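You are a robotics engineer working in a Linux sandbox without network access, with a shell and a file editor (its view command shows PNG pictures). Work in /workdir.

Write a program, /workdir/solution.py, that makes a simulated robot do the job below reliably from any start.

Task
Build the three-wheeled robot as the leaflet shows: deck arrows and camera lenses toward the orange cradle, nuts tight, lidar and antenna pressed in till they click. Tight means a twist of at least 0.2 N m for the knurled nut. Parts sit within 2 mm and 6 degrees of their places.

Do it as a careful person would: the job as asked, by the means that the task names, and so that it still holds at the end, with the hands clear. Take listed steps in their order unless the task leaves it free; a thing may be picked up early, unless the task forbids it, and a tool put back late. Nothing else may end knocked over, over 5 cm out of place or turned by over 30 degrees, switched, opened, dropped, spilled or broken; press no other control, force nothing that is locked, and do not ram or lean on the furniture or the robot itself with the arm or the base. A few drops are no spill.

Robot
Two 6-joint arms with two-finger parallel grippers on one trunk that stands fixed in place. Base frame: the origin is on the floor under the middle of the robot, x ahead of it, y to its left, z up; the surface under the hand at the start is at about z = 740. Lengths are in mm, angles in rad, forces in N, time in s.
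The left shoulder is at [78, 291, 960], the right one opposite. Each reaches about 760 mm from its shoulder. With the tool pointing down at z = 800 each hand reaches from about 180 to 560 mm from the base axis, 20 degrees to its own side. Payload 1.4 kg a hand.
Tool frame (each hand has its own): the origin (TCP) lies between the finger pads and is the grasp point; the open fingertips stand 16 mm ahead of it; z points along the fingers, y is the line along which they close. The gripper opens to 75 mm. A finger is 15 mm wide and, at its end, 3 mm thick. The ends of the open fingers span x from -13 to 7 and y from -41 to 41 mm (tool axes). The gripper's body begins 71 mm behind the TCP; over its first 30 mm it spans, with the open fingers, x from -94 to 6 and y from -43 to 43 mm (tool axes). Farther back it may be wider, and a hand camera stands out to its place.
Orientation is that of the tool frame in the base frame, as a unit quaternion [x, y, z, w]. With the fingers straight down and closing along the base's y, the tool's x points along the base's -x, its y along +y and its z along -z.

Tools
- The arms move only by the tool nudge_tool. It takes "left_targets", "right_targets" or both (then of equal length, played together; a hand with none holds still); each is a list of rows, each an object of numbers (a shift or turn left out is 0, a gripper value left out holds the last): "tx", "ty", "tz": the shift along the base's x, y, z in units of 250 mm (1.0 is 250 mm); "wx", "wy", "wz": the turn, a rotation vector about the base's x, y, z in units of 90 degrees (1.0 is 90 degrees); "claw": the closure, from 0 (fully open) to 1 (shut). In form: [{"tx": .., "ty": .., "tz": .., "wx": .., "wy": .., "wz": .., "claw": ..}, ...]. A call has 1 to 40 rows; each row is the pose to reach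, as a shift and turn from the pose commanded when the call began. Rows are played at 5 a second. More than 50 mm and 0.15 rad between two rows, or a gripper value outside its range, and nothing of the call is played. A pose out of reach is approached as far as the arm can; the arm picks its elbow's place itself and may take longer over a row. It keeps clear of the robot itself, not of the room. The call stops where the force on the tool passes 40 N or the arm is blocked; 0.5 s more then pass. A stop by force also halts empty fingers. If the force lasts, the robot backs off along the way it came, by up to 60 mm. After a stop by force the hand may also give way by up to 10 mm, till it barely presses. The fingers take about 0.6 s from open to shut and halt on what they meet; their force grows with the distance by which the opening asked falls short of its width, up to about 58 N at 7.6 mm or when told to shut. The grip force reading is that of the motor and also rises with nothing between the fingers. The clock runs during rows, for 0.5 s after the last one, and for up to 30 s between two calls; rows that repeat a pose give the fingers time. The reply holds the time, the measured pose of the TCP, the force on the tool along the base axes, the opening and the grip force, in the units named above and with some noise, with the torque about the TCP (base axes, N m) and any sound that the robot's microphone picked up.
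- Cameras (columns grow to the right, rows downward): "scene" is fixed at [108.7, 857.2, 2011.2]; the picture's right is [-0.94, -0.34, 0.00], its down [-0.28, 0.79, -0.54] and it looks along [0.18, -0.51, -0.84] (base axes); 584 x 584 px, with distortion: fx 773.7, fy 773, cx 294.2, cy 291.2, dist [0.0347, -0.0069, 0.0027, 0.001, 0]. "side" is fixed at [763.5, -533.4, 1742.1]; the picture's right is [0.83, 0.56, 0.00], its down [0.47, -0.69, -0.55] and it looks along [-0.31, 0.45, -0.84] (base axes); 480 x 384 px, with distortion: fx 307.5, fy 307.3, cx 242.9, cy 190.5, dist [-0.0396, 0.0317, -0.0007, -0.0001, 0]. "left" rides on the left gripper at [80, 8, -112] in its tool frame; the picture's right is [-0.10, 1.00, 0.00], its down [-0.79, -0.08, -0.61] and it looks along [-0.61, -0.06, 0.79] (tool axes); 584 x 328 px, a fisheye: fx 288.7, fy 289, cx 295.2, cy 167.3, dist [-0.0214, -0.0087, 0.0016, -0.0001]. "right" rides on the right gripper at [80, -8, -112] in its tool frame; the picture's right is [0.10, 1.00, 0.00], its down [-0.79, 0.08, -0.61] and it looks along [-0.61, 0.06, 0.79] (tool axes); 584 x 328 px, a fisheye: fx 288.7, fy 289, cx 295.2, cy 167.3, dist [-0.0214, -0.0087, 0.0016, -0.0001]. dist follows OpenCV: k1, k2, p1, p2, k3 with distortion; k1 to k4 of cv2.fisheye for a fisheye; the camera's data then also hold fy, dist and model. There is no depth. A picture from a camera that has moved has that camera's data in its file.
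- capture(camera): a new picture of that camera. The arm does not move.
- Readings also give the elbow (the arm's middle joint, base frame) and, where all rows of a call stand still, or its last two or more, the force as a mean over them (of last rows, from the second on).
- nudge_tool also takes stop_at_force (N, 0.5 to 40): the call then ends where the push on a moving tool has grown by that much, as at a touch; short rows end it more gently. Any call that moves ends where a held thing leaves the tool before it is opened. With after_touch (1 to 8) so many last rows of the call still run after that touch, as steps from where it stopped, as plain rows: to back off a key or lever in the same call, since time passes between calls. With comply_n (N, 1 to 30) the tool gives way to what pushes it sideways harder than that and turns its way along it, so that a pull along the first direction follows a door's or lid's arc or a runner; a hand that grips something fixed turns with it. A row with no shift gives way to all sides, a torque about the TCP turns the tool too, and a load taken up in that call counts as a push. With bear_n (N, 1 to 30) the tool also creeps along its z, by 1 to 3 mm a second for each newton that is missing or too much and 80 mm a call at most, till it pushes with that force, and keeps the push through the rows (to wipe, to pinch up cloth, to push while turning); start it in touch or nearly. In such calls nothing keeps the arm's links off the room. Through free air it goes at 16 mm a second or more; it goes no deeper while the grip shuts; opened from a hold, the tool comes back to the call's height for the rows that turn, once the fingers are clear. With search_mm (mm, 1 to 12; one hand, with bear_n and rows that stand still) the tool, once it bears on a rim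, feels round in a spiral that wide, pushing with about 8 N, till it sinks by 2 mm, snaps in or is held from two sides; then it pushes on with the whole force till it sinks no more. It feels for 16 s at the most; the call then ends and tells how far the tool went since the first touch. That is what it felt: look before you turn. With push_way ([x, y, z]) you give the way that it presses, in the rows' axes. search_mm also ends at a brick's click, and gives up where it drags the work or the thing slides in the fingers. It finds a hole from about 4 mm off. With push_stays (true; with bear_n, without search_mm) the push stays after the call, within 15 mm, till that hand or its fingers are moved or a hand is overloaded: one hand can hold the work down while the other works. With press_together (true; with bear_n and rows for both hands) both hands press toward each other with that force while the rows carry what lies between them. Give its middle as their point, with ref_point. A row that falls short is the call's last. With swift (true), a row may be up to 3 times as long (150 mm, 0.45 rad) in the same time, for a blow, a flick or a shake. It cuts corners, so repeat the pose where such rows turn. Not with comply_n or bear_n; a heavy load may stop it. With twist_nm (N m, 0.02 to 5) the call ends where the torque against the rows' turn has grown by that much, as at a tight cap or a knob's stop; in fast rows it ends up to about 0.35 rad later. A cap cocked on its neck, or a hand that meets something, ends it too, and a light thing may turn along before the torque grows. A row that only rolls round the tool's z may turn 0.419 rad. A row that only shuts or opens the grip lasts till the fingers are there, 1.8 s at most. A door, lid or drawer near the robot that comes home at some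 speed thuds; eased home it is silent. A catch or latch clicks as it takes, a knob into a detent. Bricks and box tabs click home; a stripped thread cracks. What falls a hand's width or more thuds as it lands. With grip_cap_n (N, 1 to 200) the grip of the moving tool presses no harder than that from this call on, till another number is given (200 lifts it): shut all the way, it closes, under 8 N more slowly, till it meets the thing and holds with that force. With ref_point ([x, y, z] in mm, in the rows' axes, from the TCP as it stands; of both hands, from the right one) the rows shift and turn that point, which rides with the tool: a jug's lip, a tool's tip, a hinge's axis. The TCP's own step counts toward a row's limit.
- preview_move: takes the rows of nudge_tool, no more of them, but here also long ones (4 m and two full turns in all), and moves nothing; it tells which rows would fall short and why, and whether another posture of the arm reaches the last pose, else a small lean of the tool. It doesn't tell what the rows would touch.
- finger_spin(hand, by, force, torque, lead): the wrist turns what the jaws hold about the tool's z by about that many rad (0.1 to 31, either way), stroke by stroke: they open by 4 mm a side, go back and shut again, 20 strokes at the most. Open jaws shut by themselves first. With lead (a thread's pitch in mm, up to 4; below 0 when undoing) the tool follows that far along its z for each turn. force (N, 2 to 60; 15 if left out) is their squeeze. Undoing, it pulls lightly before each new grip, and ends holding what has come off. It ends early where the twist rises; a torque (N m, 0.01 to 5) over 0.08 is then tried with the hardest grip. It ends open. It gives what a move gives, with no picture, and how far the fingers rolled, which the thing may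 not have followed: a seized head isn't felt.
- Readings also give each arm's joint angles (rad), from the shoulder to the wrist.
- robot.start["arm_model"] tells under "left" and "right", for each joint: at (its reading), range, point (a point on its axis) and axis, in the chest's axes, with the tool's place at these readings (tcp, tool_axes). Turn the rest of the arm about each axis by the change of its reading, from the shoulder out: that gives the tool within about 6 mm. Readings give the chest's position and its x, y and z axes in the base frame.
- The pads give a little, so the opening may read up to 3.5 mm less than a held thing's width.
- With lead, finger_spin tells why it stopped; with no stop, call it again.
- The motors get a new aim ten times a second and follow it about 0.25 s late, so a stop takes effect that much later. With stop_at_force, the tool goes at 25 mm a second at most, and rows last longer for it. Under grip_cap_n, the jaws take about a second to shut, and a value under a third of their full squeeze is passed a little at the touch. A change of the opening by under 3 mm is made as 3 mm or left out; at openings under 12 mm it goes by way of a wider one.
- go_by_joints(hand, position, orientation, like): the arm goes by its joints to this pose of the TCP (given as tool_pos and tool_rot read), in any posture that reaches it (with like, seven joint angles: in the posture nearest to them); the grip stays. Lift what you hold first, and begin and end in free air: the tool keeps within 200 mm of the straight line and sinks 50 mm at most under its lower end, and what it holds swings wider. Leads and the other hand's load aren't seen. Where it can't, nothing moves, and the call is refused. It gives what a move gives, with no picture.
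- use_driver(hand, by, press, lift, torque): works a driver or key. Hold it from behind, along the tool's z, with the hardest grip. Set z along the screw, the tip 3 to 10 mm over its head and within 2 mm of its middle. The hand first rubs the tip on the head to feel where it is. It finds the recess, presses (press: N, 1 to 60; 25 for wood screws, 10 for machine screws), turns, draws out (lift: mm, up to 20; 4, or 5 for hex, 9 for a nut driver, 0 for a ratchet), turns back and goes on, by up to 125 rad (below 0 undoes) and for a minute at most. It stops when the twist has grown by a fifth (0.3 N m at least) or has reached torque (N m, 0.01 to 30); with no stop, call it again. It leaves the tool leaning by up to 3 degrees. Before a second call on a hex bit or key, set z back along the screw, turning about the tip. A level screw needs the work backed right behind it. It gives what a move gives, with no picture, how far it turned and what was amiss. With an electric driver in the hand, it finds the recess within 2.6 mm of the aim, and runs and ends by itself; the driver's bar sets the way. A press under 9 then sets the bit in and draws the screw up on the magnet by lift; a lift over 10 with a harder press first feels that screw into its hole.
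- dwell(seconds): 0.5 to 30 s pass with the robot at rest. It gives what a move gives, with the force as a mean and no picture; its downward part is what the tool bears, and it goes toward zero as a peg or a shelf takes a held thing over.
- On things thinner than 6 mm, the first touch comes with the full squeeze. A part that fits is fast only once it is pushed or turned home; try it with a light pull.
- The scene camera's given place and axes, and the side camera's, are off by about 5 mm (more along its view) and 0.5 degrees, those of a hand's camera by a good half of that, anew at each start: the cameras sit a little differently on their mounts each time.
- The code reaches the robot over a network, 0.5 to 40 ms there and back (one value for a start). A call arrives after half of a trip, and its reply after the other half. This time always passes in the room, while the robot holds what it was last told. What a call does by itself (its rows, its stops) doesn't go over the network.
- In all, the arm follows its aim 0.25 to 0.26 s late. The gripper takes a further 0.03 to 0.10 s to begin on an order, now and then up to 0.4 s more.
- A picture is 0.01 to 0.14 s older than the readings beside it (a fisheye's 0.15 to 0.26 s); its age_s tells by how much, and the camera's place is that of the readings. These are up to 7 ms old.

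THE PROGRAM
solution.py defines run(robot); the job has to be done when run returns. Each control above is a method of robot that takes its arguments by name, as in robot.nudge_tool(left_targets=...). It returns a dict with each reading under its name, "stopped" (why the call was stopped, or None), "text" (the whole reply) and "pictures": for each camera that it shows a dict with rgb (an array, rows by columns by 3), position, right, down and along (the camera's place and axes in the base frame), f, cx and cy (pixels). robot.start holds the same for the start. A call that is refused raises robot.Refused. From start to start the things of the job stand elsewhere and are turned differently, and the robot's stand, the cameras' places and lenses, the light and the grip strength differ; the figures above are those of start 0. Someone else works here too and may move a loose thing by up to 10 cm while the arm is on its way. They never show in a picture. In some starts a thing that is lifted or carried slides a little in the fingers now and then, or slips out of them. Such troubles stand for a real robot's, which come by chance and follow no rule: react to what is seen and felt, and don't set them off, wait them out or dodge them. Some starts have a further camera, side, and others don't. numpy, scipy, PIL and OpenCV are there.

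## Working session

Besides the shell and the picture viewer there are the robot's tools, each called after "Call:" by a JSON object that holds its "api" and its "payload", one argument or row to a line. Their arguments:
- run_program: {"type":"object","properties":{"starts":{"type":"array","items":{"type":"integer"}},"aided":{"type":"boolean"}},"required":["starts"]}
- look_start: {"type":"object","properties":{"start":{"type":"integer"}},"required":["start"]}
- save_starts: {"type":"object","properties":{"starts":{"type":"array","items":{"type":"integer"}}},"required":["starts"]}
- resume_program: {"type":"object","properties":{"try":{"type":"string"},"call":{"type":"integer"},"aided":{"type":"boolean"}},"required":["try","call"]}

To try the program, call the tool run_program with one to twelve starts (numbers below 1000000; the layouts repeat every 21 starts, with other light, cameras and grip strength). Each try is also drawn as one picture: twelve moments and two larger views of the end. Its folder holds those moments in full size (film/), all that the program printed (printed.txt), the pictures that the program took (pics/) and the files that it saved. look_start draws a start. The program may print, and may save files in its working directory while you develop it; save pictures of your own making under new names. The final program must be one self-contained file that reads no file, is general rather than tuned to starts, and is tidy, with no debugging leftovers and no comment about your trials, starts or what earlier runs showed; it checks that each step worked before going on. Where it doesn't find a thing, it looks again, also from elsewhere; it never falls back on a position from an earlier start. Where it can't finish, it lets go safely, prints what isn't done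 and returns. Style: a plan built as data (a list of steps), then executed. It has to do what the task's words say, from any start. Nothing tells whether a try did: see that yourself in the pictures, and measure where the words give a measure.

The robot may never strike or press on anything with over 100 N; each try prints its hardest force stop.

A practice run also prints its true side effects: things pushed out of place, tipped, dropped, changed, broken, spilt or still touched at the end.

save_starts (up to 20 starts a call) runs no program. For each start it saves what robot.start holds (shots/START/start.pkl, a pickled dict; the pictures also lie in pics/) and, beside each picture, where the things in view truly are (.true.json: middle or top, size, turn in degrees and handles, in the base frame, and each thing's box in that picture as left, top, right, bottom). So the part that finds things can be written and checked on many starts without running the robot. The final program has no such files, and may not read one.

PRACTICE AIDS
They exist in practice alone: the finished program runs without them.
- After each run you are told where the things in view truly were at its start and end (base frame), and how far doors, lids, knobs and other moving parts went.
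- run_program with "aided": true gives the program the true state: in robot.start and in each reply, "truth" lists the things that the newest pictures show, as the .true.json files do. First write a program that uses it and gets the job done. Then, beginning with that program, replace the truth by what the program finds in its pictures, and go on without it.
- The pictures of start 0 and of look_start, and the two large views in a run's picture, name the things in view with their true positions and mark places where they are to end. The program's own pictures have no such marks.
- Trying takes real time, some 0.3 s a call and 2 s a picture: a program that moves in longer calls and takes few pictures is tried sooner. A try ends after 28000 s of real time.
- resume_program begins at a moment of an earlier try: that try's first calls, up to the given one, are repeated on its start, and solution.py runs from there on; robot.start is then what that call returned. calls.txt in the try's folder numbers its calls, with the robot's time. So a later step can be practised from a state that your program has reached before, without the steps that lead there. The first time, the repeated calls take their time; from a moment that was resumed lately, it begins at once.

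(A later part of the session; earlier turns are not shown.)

```bash
cd /workdir; ls -la . src dev tmp | head -120; wc -l src/*.py
```

```text
.:
total 56
drwxr-xr-x 10 agent agent 4096 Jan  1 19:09 .
drwxr-xr-x 22 root  root  4096 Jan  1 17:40 ..
drwx------  3 agent agent 4096 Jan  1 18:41 .config
drwxr-xr-x  2 agent agent 4096 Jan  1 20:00 dev
drwxr-xr-x  2 agent agent 4096 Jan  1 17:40 pics
drwxr-xr-x  9 agent agent 4096 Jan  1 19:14 runs
drwxr-xr-x 42 agent agent 4096 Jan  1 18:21 shots
-rw-r--r--  1 agent agent 9183 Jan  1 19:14 solution.py
drwxr-xr-x  2 agent agent 4096 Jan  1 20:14 src
drwxr-xr-x  3 agent agent 4096 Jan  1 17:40 start0
drwxr-xr-x  2 agent agent 4096 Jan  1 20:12 tmp

dev:
total 68
drwxr-xr-x  2 agent agent 4096 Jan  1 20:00 .
drwxr-xr-x 10 agent agent 4096 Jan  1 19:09 ..
-rw-r--r--  1 agent agent 2343 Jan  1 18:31 base.py
-rw-r--r--  1 agent agent 4952 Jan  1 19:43 batch.py
-rw-r--r--  1 agent agent  844 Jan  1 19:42 bview.py
-rw-r--r--  1 agent agent 2146 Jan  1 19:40 devvis.py
-rw-r--r--  1 agent agent 3319 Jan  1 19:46 dims.json
-rw-r--r--  1 agent agent 4642 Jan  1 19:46 dims.py
-rw-r--r--  1 agent agent 1928 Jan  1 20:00 dv.py
-rw-r--r--  1 agent agent 2955 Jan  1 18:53 explore2.py
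-rw-r--r--  1 agent agent 4556 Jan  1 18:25 explore_lib.py
-rw-r--r--  1 agent agent 3258 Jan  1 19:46 fingers.py
-rw-r--r--  1 agent agent 1006 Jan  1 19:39 mk008.py
-rw-r--r--  1 agent agent 2062 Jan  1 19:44 seq.py

src:
total 92
drwxr-xr-x  2 agent agent  4096 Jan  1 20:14 .
drwxr-xr-x 10 agent agent  4096 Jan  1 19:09 ..
-rw-r--r--  1 agent agent  5649 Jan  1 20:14 a_math.py
-rw-r--r--  1 agent agent  7363 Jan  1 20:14 b_shapes.py
-rw-r--r--  1 agent agent  8936 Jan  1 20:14 c_parts.py
-rw-r--r--  1 agent agent 24032 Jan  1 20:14 d_vision.py
-rw-r--r--  1 agent agent 10738 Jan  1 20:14 e_search.py
-rw-r--r--  1 agent agent  8589 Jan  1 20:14 f_arm.py
-rw-r--r--  1 agent agent  6503 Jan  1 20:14 g_space.py

tmp:
total 32480
drwxr-xr-x  2 agent agent     4096 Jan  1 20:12 .
drwxr-xr-x 10 agent agent     4096 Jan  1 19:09 ..
-rw-r--r--  1 agent agent  1606356 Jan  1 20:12 a.png
-rw-r--r--  1 agent agent  1778596 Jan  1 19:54 b.png
-rw-r--r--  1 agent agent     1581 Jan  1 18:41 ba.py
-rw-r--r--  1 agent agent   391154 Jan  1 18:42 ba005.pkl
-rw-r--r--  1 agent agent     1551 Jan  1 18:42 ba2.py
-rw-r--r--  1 agent agent    29662 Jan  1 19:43 batch.pkl
-rw-r--r--  1 agent agent 15118217 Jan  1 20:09 col.pkl
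-rw-r--r--  1 agent agent     1604 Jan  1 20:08 col.py
-rw-r--r--  1 agent agent      543 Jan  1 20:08 col2.py
-rw-r--r--  1 agent agent      771 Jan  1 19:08 crop.py
-rw-r--r--  1 agent agent     1427 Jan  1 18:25 e1.py
-rw-r--r--  1 agent agent     1302 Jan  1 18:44 e2.py
-rw-r--r--  1 agent agent     1235 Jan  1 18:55 e3.py
-rw-r--r--  1 agent agent     2521 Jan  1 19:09 e4.py
-rw-r--r--  1 agent agent     1672 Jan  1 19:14 e5.py
-rw-r--r--  1 agent agent     1127 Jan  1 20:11 f1.py
-rw-r--r--  1 agent agent    13413 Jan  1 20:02 fixedcams.pkl
-rw-r--r--  1 agent agent      912 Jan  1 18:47 g.py
-rw-r--r--  1 agent agent     1100 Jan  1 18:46 j.py
-rw-r--r--  1 agent agent      803 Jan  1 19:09 j2.py
-rw-r--r--  1 agent agent     1536 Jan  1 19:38 j3.py
-rw-r--r--  1 agent agent     2266 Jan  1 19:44 jm.py
-rw-r--r--  1 agent agent     2131 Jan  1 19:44 jm2.py
-rw-r--r--  1 agent agent      517 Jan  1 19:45 jm3.py
-rw-r--r--  1 agent agent     1120 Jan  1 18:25 k.py
-rw-r--r--  1 agent agent      224 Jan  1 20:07 lf.py
-rw-r--r--  1 agent agent      999 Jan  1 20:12 lf2.py
-rw-r--r--  1 agent agent  2750154 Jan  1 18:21 m0.png
-rw-r--r--  1 agent agent  2984360 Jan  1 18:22 m1.png
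-rw-r--r--  1 agent agent  2956049 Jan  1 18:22 m2.png
-rw-r--r--  1 agent agent  2932350 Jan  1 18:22 m3.png
-rw-r--r--  1 agent agent  2465474 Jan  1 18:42 match005.pkl
-rw-r--r--  1 agent agent      627 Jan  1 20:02 med.py
-rw-r--r--  1 agent agent      926 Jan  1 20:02 med2.py
-rw-r--r--  1 agent agent      206 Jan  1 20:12 med3.py
-rw-r--r--  1 agent agent      597 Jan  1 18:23 mm.py
-rw-r--r--  1 agent agent      639 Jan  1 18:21 mont.py
-rw-r--r--  1 agent agent    13413 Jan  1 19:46 mounts.pkl
-rw-r--r--  1 agent agent      550 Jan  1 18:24 o.py
-rw-r--r--  1 agent agent      518 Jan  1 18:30 o2.py
-rw-r--r--  1 agent agent      842 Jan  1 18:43 o3.py
-rw-r--r--  1 agent agent     1299 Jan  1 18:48 o4.py
-rw-r--r--  1 agent agent      275 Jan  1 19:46 o5.py
-rw-r--r--  1 agent agent      658 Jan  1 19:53 r1.py
-rw-r--r--  1 agent agent     1281 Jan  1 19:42 res.py
-rw-r--r--  1 agent agent    30687 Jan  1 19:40 seq.pkl
-rw-r--r--  1 agent agent      613 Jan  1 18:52 sharp.py
-rw-r--r--  1 agent agent      959 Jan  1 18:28 show.py
-rw-r--r--  1 agent agent      958 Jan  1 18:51 t1.py
-rw-r--r--  1 agent agent      654 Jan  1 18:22 tr.py
-rw-r--r--  1 agent agent      824 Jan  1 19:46 tri.py
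  151 src/a_math.py
  130 src/b_shapes.py
  171 src/c_parts.py
  455 src/d_vision.py
  170 src/e_search.py
  175 src/f_arm.py
  117 src/g_space.py
 1369 total
```

```bash
cd /workdir; cat src/a_math.py src/b_shapes.py
```

```text
"""Builds the three-wheeled robot of the leaflet with two soft arms.

Every part has a model of convex solids. Fitting these models to the edges in the pictures tells where
the parts are and, in the same filter, how far the arms truly are from their readings. A planner picks
hand and grasp so that both the pick and the seat can be reached, by way of the bench where need be.
PLAN lists the leaflet's steps; each is checked by eye and by feel before the next one begins.
Lengths are in mm, angles in rad unless a name or a call says degrees.
"""
import itertools
from dataclasses import dataclass

import cv2
import numpy as np
from numpy import radians
from numpy.linalg import norm
from scipy.spatial import ConvexHull
from scipy.spatial.distance import cdist
from scipy.spatial.transform import Rotation

BENCH = 740.0
UP = np.array([0.0, 0.0, 1.0])
HANDS = ("left", "right")


# ---------------------------------------------------------------- poses

def pose(rotation=np.eye(3), at=(0, 0, 0)):
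    rotation, at = np.asarray(rotation, float), np.asarray(at, float)
    out = np.zeros(np.broadcast_shapes(rotation.shape[:-2], at.shape[:-1]) + (4, 4))
    out[..., :3, :3], out[..., :3, 3], out[..., 3, 3] = rotation, at, 1
    return out


def turn(axis, angle):
    """The pose (or poses) turned about x, y or z."""
    angle = np.asarray(angle, float)
    i, j = {"x": (1, 2), "y": (2, 0), "z": (0, 1)}[axis]
    out = np.tile(np.eye(4), angle.shape + (1, 1))
    out[..., i, i] = out[..., j, j] = np.cos(angle)
    out[..., j, i], out[..., i, j] = np.sin(angle), -np.sin(angle)
    return out


def shift(x=0.0, y=0.0, z=0.0):
    return pose(at=np.stack(np.broadcast_arrays(x, y, z), -1))


def inverse(frame):
    back = np.swapaxes(frame[..., :3, :3], -1, -2)
    return pose(back, -(back @ frame[..., :3, 3:])[..., 0])


def carry(frame, points):
    """Points of a frame (or of each of several) in the frame's parent."""
    return np.asarray(points, float) @ np.swapaxes(frame[..., :3, :3], -1, -2) + (
        frame[..., None, :3, 3] if frame.ndim > 2 else frame[:3, 3])


def spin(vector):
    return Rotation.from_rotvec(vector).as_matrix()


def twisted(frame, twist):
    """The frame shifted by twist[:3] and turned about its own origin by twist[3:], in its parent's axes."""
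    return pose(spin(twist[3:]) @ frame[:3, :3], frame[:3, 3] + twist[:3])


def twist_between(start, end):
    return np.r_[end[:3, 3] - start[:3, 3], Rotation.from_matrix(end[:3, :3] @ start[:3, :3].T).as_rotvec()]


def twist_at(offset):
    """Takes a twist to a point that lies at this offset from the twist's own."""
    out = np.eye(6)
    out[:3, 3:] = np.cross(np.eye(3), offset).T
    return out


def twist_axes(frame):
    return np.kron(np.eye(2), frame[:3, :3])


def unit(vectors):
    return vectors / np.maximum(norm(vectors, axis=-1, keepdims=True), 1e-12)


def spread(*sigmas):
    """Covariance of a pose from its spread in x, y, z (mm) and about x, y, z (degrees)."""
    return np.diag(np.r_[sigmas[:3], radians(sigmas[3:])] ** 2)


# ---------------------------------------------------------------- arm geometry

SIDE = {"left": -1, "right": 1}
JOINT_LOW = np.array([-2.55, -1.535, 0.035, -1.535, -1.535, -2.059])
JOINT_HIGH = np.array([2.55, 2.059, 3.054, 1.535, 1.535, 2.059])
LINKS = np.array([(0, 0, 0), (20, 0, 0), (0, 0, 264), (-60, 0, 245), (0, 0, 74), (0, 0, 0), (44, 0, 166.3)], float)
JOINT_AXES = "zyyyxz"


def arm_base(hand):
    return np.array([60.0, -300.0 * SIDE[hand], 960.0])


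def arm_frames(hand, joints):
    """The frames of the six joints and of the tool."""
    frame, frames = pose(at=arm_base(hand)), []
    for k, axis in enumerate(JOINT_AXES):
        frame = frame @ pose(at=LINKS[k]) @ turn(axis, joints[..., k])
        frames.append(frame)
    return frames + [frame @ pose(at=LINKS[6])]


def tool_at(hand, joints):
    return arm_frames(hand, joints)[-1]


def jacobian(hand, joints, point):
    frames = arm_frames(hand, joints)
    axes = np.array([frame[:3, "xyz".index(axis)] for frame, axis in zip(frames, JOINT_AXES)])
    levers = point - np.array([frame[:3, 3] for frame in frames[:6]])
    return np.vstack([np.cross(axes, levers).T, axes.T])


def joints_for(hand, tool):
    """Joint angles for tool poses; nan where the arm is too short."""
    wrist = tool[..., :3, 3] - tool[..., :3, :3] @ LINKS[6] - arm_base(hand)
    heading = np.arctan2(wrist[..., 1], wrist[..., 0])
    m = turn("z", -heading) @ tool
    pitch = np.arctan2(m[..., 0, 2], m[..., 2, 2]) % (2 * np.pi)
    out = np.hypot(wrist[..., 0], wrist[..., 1]) - LINKS[1, 0] - LINKS[4, 2] * np.sin(pitch)
    high = wrist[..., 2] - LINKS[4, 2] * np.cos(pitch)
    upper, fore = norm(LINKS[2]), norm(LINKS[3])
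    cosine = (out ** 2 + high ** 2 - upper ** 2 - fore ** 2) / (2 * upper * fore)
    bend = np.arccos(np.where(abs(cosine) <= 1, cosine, np.nan))
    shoulder = np.arctan2(out, high) - np.arctan2(fore * np.sin(bend), upper + fore * np.cos(bend))
    elbow = bend + np.arctan2(-LINKS[3, 0], LINKS[3, 2])
    return np.stack([heading, shoulder, elbow, pitch - shoulder - elbow,
                     -np.arcsin(np.clip(m[..., 1, 2], -1, 1)), np.arctan2(m[..., 1, 0], m[..., 1, 1])], -1)


def gravity_load(hand, joints):
    """Roughly the arm's own weight on each joint, N m."""
    frames = arm_frames(hand, joints)
    masses = [(1, 1.4, (0, 0, 132)), (2, 1.0, (-45, 0, 125)), (3, 0.45, (45, 0, 65)), (5, 0.9, (3, 0, 50))]
    load = np.zeros(6)
    for link, mass, middle in masses:
        load[:link + 1] -= 0.00981 * mass * jacobian(hand, joints, carry(frames[link], middle))[2, :link + 1]
    return load


# ---------------------------------------------------------------- shapes

# Tones of a face that looks up (brightness and two colour differences, the bench being 1, 0, 0), then
# how much its brightness and its hue vary.
MATERIALS = {
    "unknown": (0.85, 0.01, 0.02, 0.6, 0.08), "bench": (1, 0, 0, 0.13, 0.016), "shadow": (0.62, 0, 0, 0.3, 0.018),
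    "fixture": (1.13, 0.01, 0.01, 0.22, 0.016), "black": (0.44, 0.01, 0.01, 0.35, 0.025),
    "dark": (0.58, 0.01, 0.01, 0.25, 0.02), "hole": (0.25, 0.01, 0.02, 0.65, 0.06),
    "gripper": (0.55, 0.01, 0.01, 0.3, 0.02), "steel": (1.2, 0.02, 0.01, 0.38, 0.02),
    "alloy": (1.35, 0.02, 0.01, 0.28, 0.02), "plate": (1.55, 0.03, 0.02, 0.2, 0.02),
    "white": (1.72, 0.04, 0.05, 0.14, 0.02), "paper": (1.55, 0.07, 0.1, 0.28, 0.025),
    "wood": (0.86, 0.1, 0.21, 0.28, 0.04), "teal": (0.97, -0.33, -0.16, 0.16, 0.06),
    "orange": (1.07, 0.38, 0.42, 0.25, 0.1), "red": (0.66, 0.46, 0.27, 0.22, 0.1),
    "brass": (1.12, 0.15, 0.41, 0.33, 0.07), "yellow": (1.34, 0.19, 0.68, 0.18, 0.08),
    "purple": (0.69, 0.13, -0.22, 0.22, 0.04), "fins": (0.58, 0.12, -0.22, 0.25, 0.04),
    "blue": (0.68, -0.13, -0.29, 0.2, 0.09), "rubber": (0.42, -0.01, -0.04, 0.3, 0.08),
    "label": (1.55, 0.03, 0.05, 0.35, 0.05), "rim": (0.44, -0.07, -0.04, 0.45, 0.08),
}
MATERIAL = {name: index for index, name in enumerate(MATERIALS)}
MATERIAL_TABLE = np.array(list(MATERIALS.values()), np.float32)
TO_TONES = np.array([[1 / 3, 1 / 3, 1 / 3], [0.6, -0.6, 0], [0.3, 0.3, -0.6]]).T


def lit(material, upness):
    """Tones of a material on a face whose normal has this upward part."""
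    light = np.clip(0.5 + 0.5 * upness, 0.42, 1).astype(np.float32)
    return MATERIAL_TABLE[material, :3] * light[..., None] ** np.array([1, 0.7, 0.7], np.float32)


def shades(tones):
    """Tones as the log of the brightness and a hue that hardly depends on it."""
    return np.concatenate([np.log(tones[..., :1] + 0.08), tones[..., 1:] / (tones[..., :1] + 0.15)], -1)


def likeness(seen, expected, material):
    """Log likelihood of the shades seen where a material should show the expected ones."""
    bright, hue = MATERIAL_TABLE[material, 3], MATERIAL_TABLE[material, 4]
    miss = (seen - expected) ** 2
    return -np.log(bright * hue * hue) - 3.5 * np.log1p((miss[..., 0] / bright ** 2 + (miss[..., 1] + miss[..., 2]) / hue ** 2) / 4)


def prism(outline, bottom, top, material):
    return np.array([(x, y, z) for z in (bottom, top) for x, y in outline], float), material


def box(xs, ys, zs, material):
    return prism(list(itertools.product(xs, ys)), *zs, material)


def cylinder(radius, bottom, top, material, at=(0, 0), top_radius=None, sides=24):
    angles = np.arange(sides) * 2 * np.pi / sides
    ring = np.c_[np.cos(angles), np.sin(angles), 0 * angles] * 2 / (1 + np.cos(np.pi / sides))
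    return np.vstack([ring * radius + (*at, bottom), ring * (top_radius or radius) + (*at, top)]), material


def moved(frame, solids):
    return [(carry(frame, points), material) for points, material in solids]


def threefold(solids):
    return [solid for k in range(3) for solid in moved(turn("z", k * 2 * np.pi / 3), solids)]


class Shape:
    """Convex solids, with points along their edges and over their faces."""

    def __init__(self, solids, step=2.0):
        self.solids = solids
        self.corners = np.vstack([points for points, _ in solids])
        self.middle = (self.corners.min(0) + self.corners.max(0)) / 2
        self.radius = norm(self.corners - self.middle, axis=1).max()
        planes, edges, faces, first = [], [], [], 0
        for points, material in solids:
            hull = ConvexHull(points)
            face = np.argmax(abs(hull.equations[:, None] - hull.equations).max(2) < 1e-4, axis=1)
            planes.append(hull.equations[np.unique(face)])
            for i, neighbours in enumerate(hull.neighbors):
                for j in neighbours[(neighbours > i) & (face[neighbours] != face[i])]:
                    a, b = np.intersect1d(hull.simplices[i], hull.simplices[j])
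                    count = max(1, int(norm(points[a] - points[b]) / step))
                    edges += [(first + a, first + b, (k + 0.5) / count, *hull.equations[i, :3], *hull.equations[j, :3])
                              for k in range(count)]
                faces.append((points[hull.simplices[i]], hull.equations[i, :3], MATERIAL[material]))
            first += len(points)
        self.planes = np.vstack(planes)
        self.starts = np.cumsum([0] + [len(p) for p in planes[:-1]])
        self.plane_solid = np.repeat(np.arange(len(planes)), [len(p) for p in planes])
        self.materials = np.array([MATERIAL[material] for _, material in solids])
        edges = np.array(edges)
        self.edge_ends, self.edge_part = edges[:, :2].astype(int), edges[:, 2:3]
        a, b = self.corners[self.edge_ends.T]
        self.edge_points, self.edge_ways = a + (b - a) * self.edge_part, unit(b - a)
        self.edge_faces = edges[:, 3:6], edges[:, 6:9]
        self.edge_round = (edges[:, 3:6] * edges[:, 6:9]).sum(1) > 0.85
        self._cover(faces)

    def _cover(self, faces, count=9000):
        """Scatters points over the outside, more densely on the scarcer materials. Any first few are a fair sample."""
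        corners, normals, materials = (np.array(column) for column in zip(*faces))
        areas = norm(np.cross(corners[:, 1] - corners[:, 0], corners[:, 2] - corners[:, 0]), axis=1) / 2
        random = np.random.default_rng(0)
        face = random.choice(len(areas), count, p=areas / areas.sum())
        points = (corners[face] * random.dirichlet((1, 1, 1), count)[..., None]).sum(1)
        outer = self.distance(points + 0.3 * normals[face]) > 0
        points, face = points[outer], face[outer]
        share = np.bincount(materials[face])[materials[face]] / len(face)
        order = np.argsort(random.exponential(size=len(face)) * np.sqrt(share))[:len(face) // 8]
        self.skin, self.skin_normals, self.skin_materials = points[order], normals[face[order]], materials[face[order]]
        self.skin_areas = share[order] / np.bincount(self.skin_materials)[self.skin_materials] * len(order) * (
            areas.sum() * outer.mean())

    def distance(self, points):
        """Distance from the surface, negative inside (too small off corners)."""
        planes, points = self.planes.astype(np.float32), points.astype(np.float32).T
        return np.min([(part[:, :3] @ points + part[:, 3:]).max(0) for part in np.split(planes, self.starts[1:])], 0)

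    def hit(self, origin, ways):
        """Depth (inf for a miss), material and normal at which rays from one point meet the shape."""
        heights = (self.planes[:, :3] @ origin + self.planes[:, 3]).astype(np.float32)
        slopes = (ways @ self.planes[:, :3].T).astype(np.float32) + np.float32(1e-12)
        depths = -heights / slopes
        entries = np.where(slopes < 0, depths, -np.inf)
        enter = np.maximum.reduceat(entries, self.starts, axis=1)
        leave = np.minimum.reduceat(np.where(slopes < 0, np.inf, depths), self.starts, axis=1)
        enter = np.where((enter < leave) & (enter > 0), enter, np.inf)
        solid = enter.argmin(1)
        plane = np.where(self.plane_solid == solid[:, None], entries, -np.inf).argmax(1)
        return enter.min(1), self.materials[solid], self.planes[plane, :3]
```

```bash
cd /workdir; cat src/c_parts.py
```

```text
# ---------------------------------------------------------------- the kit, the station and the hand

STUD_OUT, STUD_TOP = 66.0, 131.0
THIRDS = turn("z", np.arange(3) * 2 * np.pi / 3)
STATION = turn("z", np.pi)
LYING = turn("y", np.pi / 2)
BENCH_AREA = np.array([(-235, -620), (465, 615)])


def hexagon(far, near):
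    half = (near - far / 2) / np.sin(np.pi / 3)
    return np.vstack(carry(THIRDS, [(far, -half, 0), (far, half, 0)]))[:, :2]


def cradle(material):
    return [box(xs, (side * inner, side * 22.2), (29.9, 41.3), material) for side in (-1, 1)
            for xs, inner in (((59.9, 96.2), 18.7), ((59.9, 63.3), 14.1), ((92.7, 96.2), 14.1))]


def rim(middle, half_x, half_y, top, material):
    """A rectangular frame on a deck, given by its inner half sizes."""
    wall = 2.25
    x0, x1, y = middle - half_x, middle + half_x, half_y + wall
    return [box(xs, ys, (3.5, top), material) for xs, ys in (
        ((x0 - wall, x0), (-y, y)), ((x1, x1 + wall), (-y, y)),
        ((x0 - wall, x1 + wall), (half_y, y)), ((x0 - wall, x1 + wall), (-y, -half_y)))]


def deck(material, arrows):
    solids = [cylinder(86.05, 0, 3.5, material, sides=72),
              *threefold([cylinder(3.25, 1, 3.55, "hole", (-STUD_OUT, 0), sides=12)])]
    for x, y in arrows:
        solids += [prism([(x, y - 13.2), (x, y + 13.2), (x + 15.6, y)], 1, 3.6, "orange"),
                   box((x - 10.3, x), (y - 4.8, y + 4.8), (1, 3.6), "orange")]
    return solids


def spacer(half, material):
    return [cylinder(7, -half, half, material), cylinder(3.05, -half - 0.05, half + 0.05, "hole", sides=12)]


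# Sections of a finger: z, x from, x to, gap to the pad's plane, thickness at the front and at the back.
FINGER = np.array([(14.3, -4.6, 6.6, 0, 2.7, 2), (-12.4, -28.9, 6.6, 0.35, 7.5, 3), (-40, -60, 7.1, 2.1, 18.4, 7)])


def finger(side):
    sections = [[(front, side * gap, z), (front, side * thick, z), (back, side * gap, z), (back, side * thin, z)]
                for z, back, front, gap, thick, thin in FINGER]
    return [(np.array(a + b), "gripper") for a, b in zip(sections, sections[1:])]


def racks():
    """The racks on the bench, from the middle of the chassis, whose orange cradle points along -x."""
    solids = [box((-158, -121), (165, 385), (0, 16), "fixture"), box((-188, -163), (-406, -135), (0, 6), "fixture"),
              box((-20, 110), (-408, -372), (0, 14.5), "fixture"), box((-25, 115), (-418, -360), (0, 4), "fixture")]
    solids += [cylinder(2.5, 6, 20, "steel", (-175, -155 - 46 * k), sides=8) for k in range(6)]
    return solids


SOLIDS = {
    "chassis": [prism(hexagon(96.7, 80), 25.9, 29.9, "plate"), prism(hexagon(92.7, 75.8), 0, 25.9, "wood"),
                *cradle("orange"), *threefold(cradle("black"))[6:],
                *threefold([cylinder(2.85, 29.9, 130.6, "steel", (-STUD_OUT, 0), sides=16),
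                            box((-89.8, -81), (-14.75, 14.75), (26.4, 33.4), "dark"),
                            box((-89.8, -75.8), (-14.75, 14.75), (0, 26.4), "wood")])],
    "racks": racks(),
    "trunk": [box((-80, 167), (-433, 433), (798, 861), "unknown"), box((-80, 110), (-300, 300), (0, 798), "unknown"),
              cylinder(32, 861, 1900, "unknown", (-48, 0), sides=8),
              *(cylinder(52, 861, 1010, "unknown", arm_base(hand)[:2], sides=8) for hand in HANDS)],
    "leaflet": [box((0, 192), (-210, 210), (0, 3), "paper"),
                *moved(turn("y", radians(29.5)), [box((0, 3), (-210, 210), (1, 303), "paper")]),
                (np.array([(x, y, z) for x, z in ((6, 3), (190, 3), (125, 210)) for y in (-140, 140)], float), "unknown")],
    "drive": [box((-13.55, 13.55), (-17.55, 17.55), (-14.45, 14.45), "alloy"),
              *moved(LYING, [cylinder(11.9, -43.7, -13.55, "steel"), cylinder(11.9, -51.5, -43.7, "black"),
                             cylinder(25.6, 19, 39.5, "rubber"), cylinder(18.5, 19, 40, "blue")])],
    "short": spacer(15, "black"),
    "long": spacer(25, "red"),
    "lower": [*deck("teal", [(-12.8, -62.2), (-12.8, 62.2)]), *rim(-8.1, 18.95, 36.95, 16, "rim"),
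              *rim(52.1, 17.95, 28.95, 11, "rim")],
    "upper": [*deck("white", [(-27.5, -50.1)]), *rim(57.9, 12.9, 33.9, 11, "black"),
              cylinder(18.5, 3.5, 17, "black", sides=32), cylinder(10.1, 3.5, 17.05, "hole"),
              cylinder(7.5, 3.5, 12.6, "brass", (-30.2, 52)), cylinder(3.6, 3.5, 12.65, "hole", (-30.2, 52), sides=12)],
    "nut": [cylinder(13.1, 6.3, 17, "brass"), cylinder(5.9, 0, 6.3, "brass"), cylinder(2.8, -0.05, 17.05, "hole", sides=12)],
    "battery": [box((-17.65, 17.65), (-35.5, 35.5), (0, 30), "yellow"), box((-12, 12), (-25, 25), (1, 30.1), "label")],
    "computer": [box((-16.5, 16.5), (-27.6, 27.6), (0, 16.7), "purple"), box((-12.9, 12.9), (-22.5, 22.5), (16.7, 22), "fins")],
    "stereo": [box((-11.3, 11.3), (-32.3, 32.3), (0, 28), "alloy"), box((0, 11.5), (-32.1, 32.1), (10.9, 26.8), "black")],
    "lidar": [cylinder(9.1, 0, 8.3, "black"), cylinder(24.65, 8.3, 22.3, "dark", sides=32),
              cylinder(23.1, 22.3, 43.4, "black", sides=32)],
    "antenna": [cylinder(6.35, 0, 24.4, "black", sides=16), cylinder(4.6, 24.4, 78, "black", top_radius=3.6, sides=16)],
    "finger+": finger(1),
    "finger-": finger(-1),
    "palm": [box((-98, 10), (-66, 66), (-75, -38), "unknown"), cylinder(33, -260, -75, "unknown", (-44, 0), sides=8),
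             box((-20, 68), (-12, 12), (-122, -106), "unknown")],
}
SHAPES = {kind: Shape(solids) for kind, solids in SOLIDS.items()}

UPRIGHT = np.eye(4)[None]
TUMBLES = np.concatenate([turn("x", radians([90, 180, 270])), turn("y", radians([90, 270]))])
ROUND = turn("z", np.arange(24) * np.pi / 12)
HALF_TURNS = turn("z", np.array([0, np.pi]))
ROUND_BOTH_WAYS = np.concatenate([ROUND, ROUND @ turn("x", np.pi)])


@dataclass
class Kind:
    """What the bodies of one shape have in common."""
    name: str
    telltale: str
    stances: np.ndarray
    turns: np.ndarray
    tilts: float = radians(2)
    raised: float = 1.0
    swing: float = np.pi


KINDS = {
    "chassis": Kind("chassis", "plate", STATION[None], UPRIGHT, radians(0.01), 0, 0.6),
    "leaflet": Kind("leaflet", "paper", UPRIGHT, UPRIGHT, radians(0.01), 0, 0.6),
    "lower": Kind("lower deck", "teal", UPRIGHT, UPRIGHT, radians(6)),
    "upper": Kind("upper deck", "white", UPRIGHT, UPRIGHT, radians(6)),
    "battery": Kind("battery", "yellow", UPRIGHT, HALF_TURNS),
    "computer": Kind("computer", "fins", UPRIGHT, HALF_TURNS),
    "drive": Kind("drive unit", "rubber", turn("y", radians([-11.3, 0])), UPRIGHT, radians(12)),
    "lidar": Kind("lidar", "dark", UPRIGHT, ROUND),
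    "antenna": Kind("antenna", "black", np.array([np.eye(4), turn("y", radians(91))]), ROUND),
    "long": Kind("long spacer", "red", np.array([np.eye(4), LYING]), ROUND_BOTH_WAYS, radians(6)),
    "nut": Kind("nut", "brass", UPRIGHT, ROUND),
    "stereo": Kind("stereo camera", "alloy", UPRIGHT, UPRIGHT),
    "short": Kind("short spacer", "black", np.array([np.eye(4), LYING]), ROUND_BOTH_WAYS, radians(6)),
}


def finger_balls():
    """Balls (x, y, z, radius) that fill the finger on the side of +y, its pad at y = 0."""
    balls = []
    for z in (14.5, 11, 7, 3, -2, -8, -15, -23, -32, -42, -52):
        back = np.interp(-z, (-16, 12.4, 40, 52), (-5, -29, -60, -96))
        radius = np.interp(-z, (-16, 12.4, 40, 52), (1.5, 3.7, 9.2, 12))
        count = int((7 - back - 2 * radius) / max(4, 1.5 * radius)) + 2
        balls += [(x, radius, z, radius) for x in np.linspace(back + radius, 7 - radius, count)]
    return np.array(balls)


FINGER_BALLS = finger_balls()
PALM_BALLS = np.array([(x, y, -66, 12) for x in np.linspace(-85, -2, 6) for y in np.linspace(-32, 32, 5)]
                      + [(x, y, -88, 14) for x in np.linspace(-80, -8, 4) for y in (-29, 0, 29)]
                      + [(-44, 0, z, 31) for z in (-110, -135, -165)] + [(x, 0, -114, 7) for x in range(0, 70, 12)])


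def hand_balls(hand, opening):
    """Balls that fill a hand, in its tool frame. They swell away from the tips, where the hand's place is less sure."""
    one = FINGER_BALLS + (0, opening / 2, 0, 0)
    balls = np.vstack([one, one * (1, -1, 1, 1), PALM_BALLS, (82, -8 * SIDE[hand], -115, 16)])
    balls[:, 3] += 0.025 * np.maximum(np.hypot(balls[:, 0], balls[:, 2]) - 30, 0)
    return balls


def link_balls(hand, joints):
    """Balls along the wrist and the arm, in the base frame."""
    frames = arm_frames(hand, joints)
    along = [(3, [(-62, 0, 74, 33), (0, 0, 30, 38), (0, 0, 0, 42)]),
             (2, [(-60 * min(1, 3 * u), 0, 245 * u, 45) for u in (0, 0.2, 0.4, 0.6, 0.8)]),
             (1, [(0, 0, 264 * u, 48) for u in (0.4, 0.7)])]
    return np.concatenate([placed(frames[link], np.array(balls, float)) for link, balls in along], -2)


def placed(frame, balls):
    middles = carry(frame, balls[:, :3])
    return np.concatenate([middles, np.broadcast_to(balls[:, 3:], middles.shape[:-1] + (1,))], -1)
```

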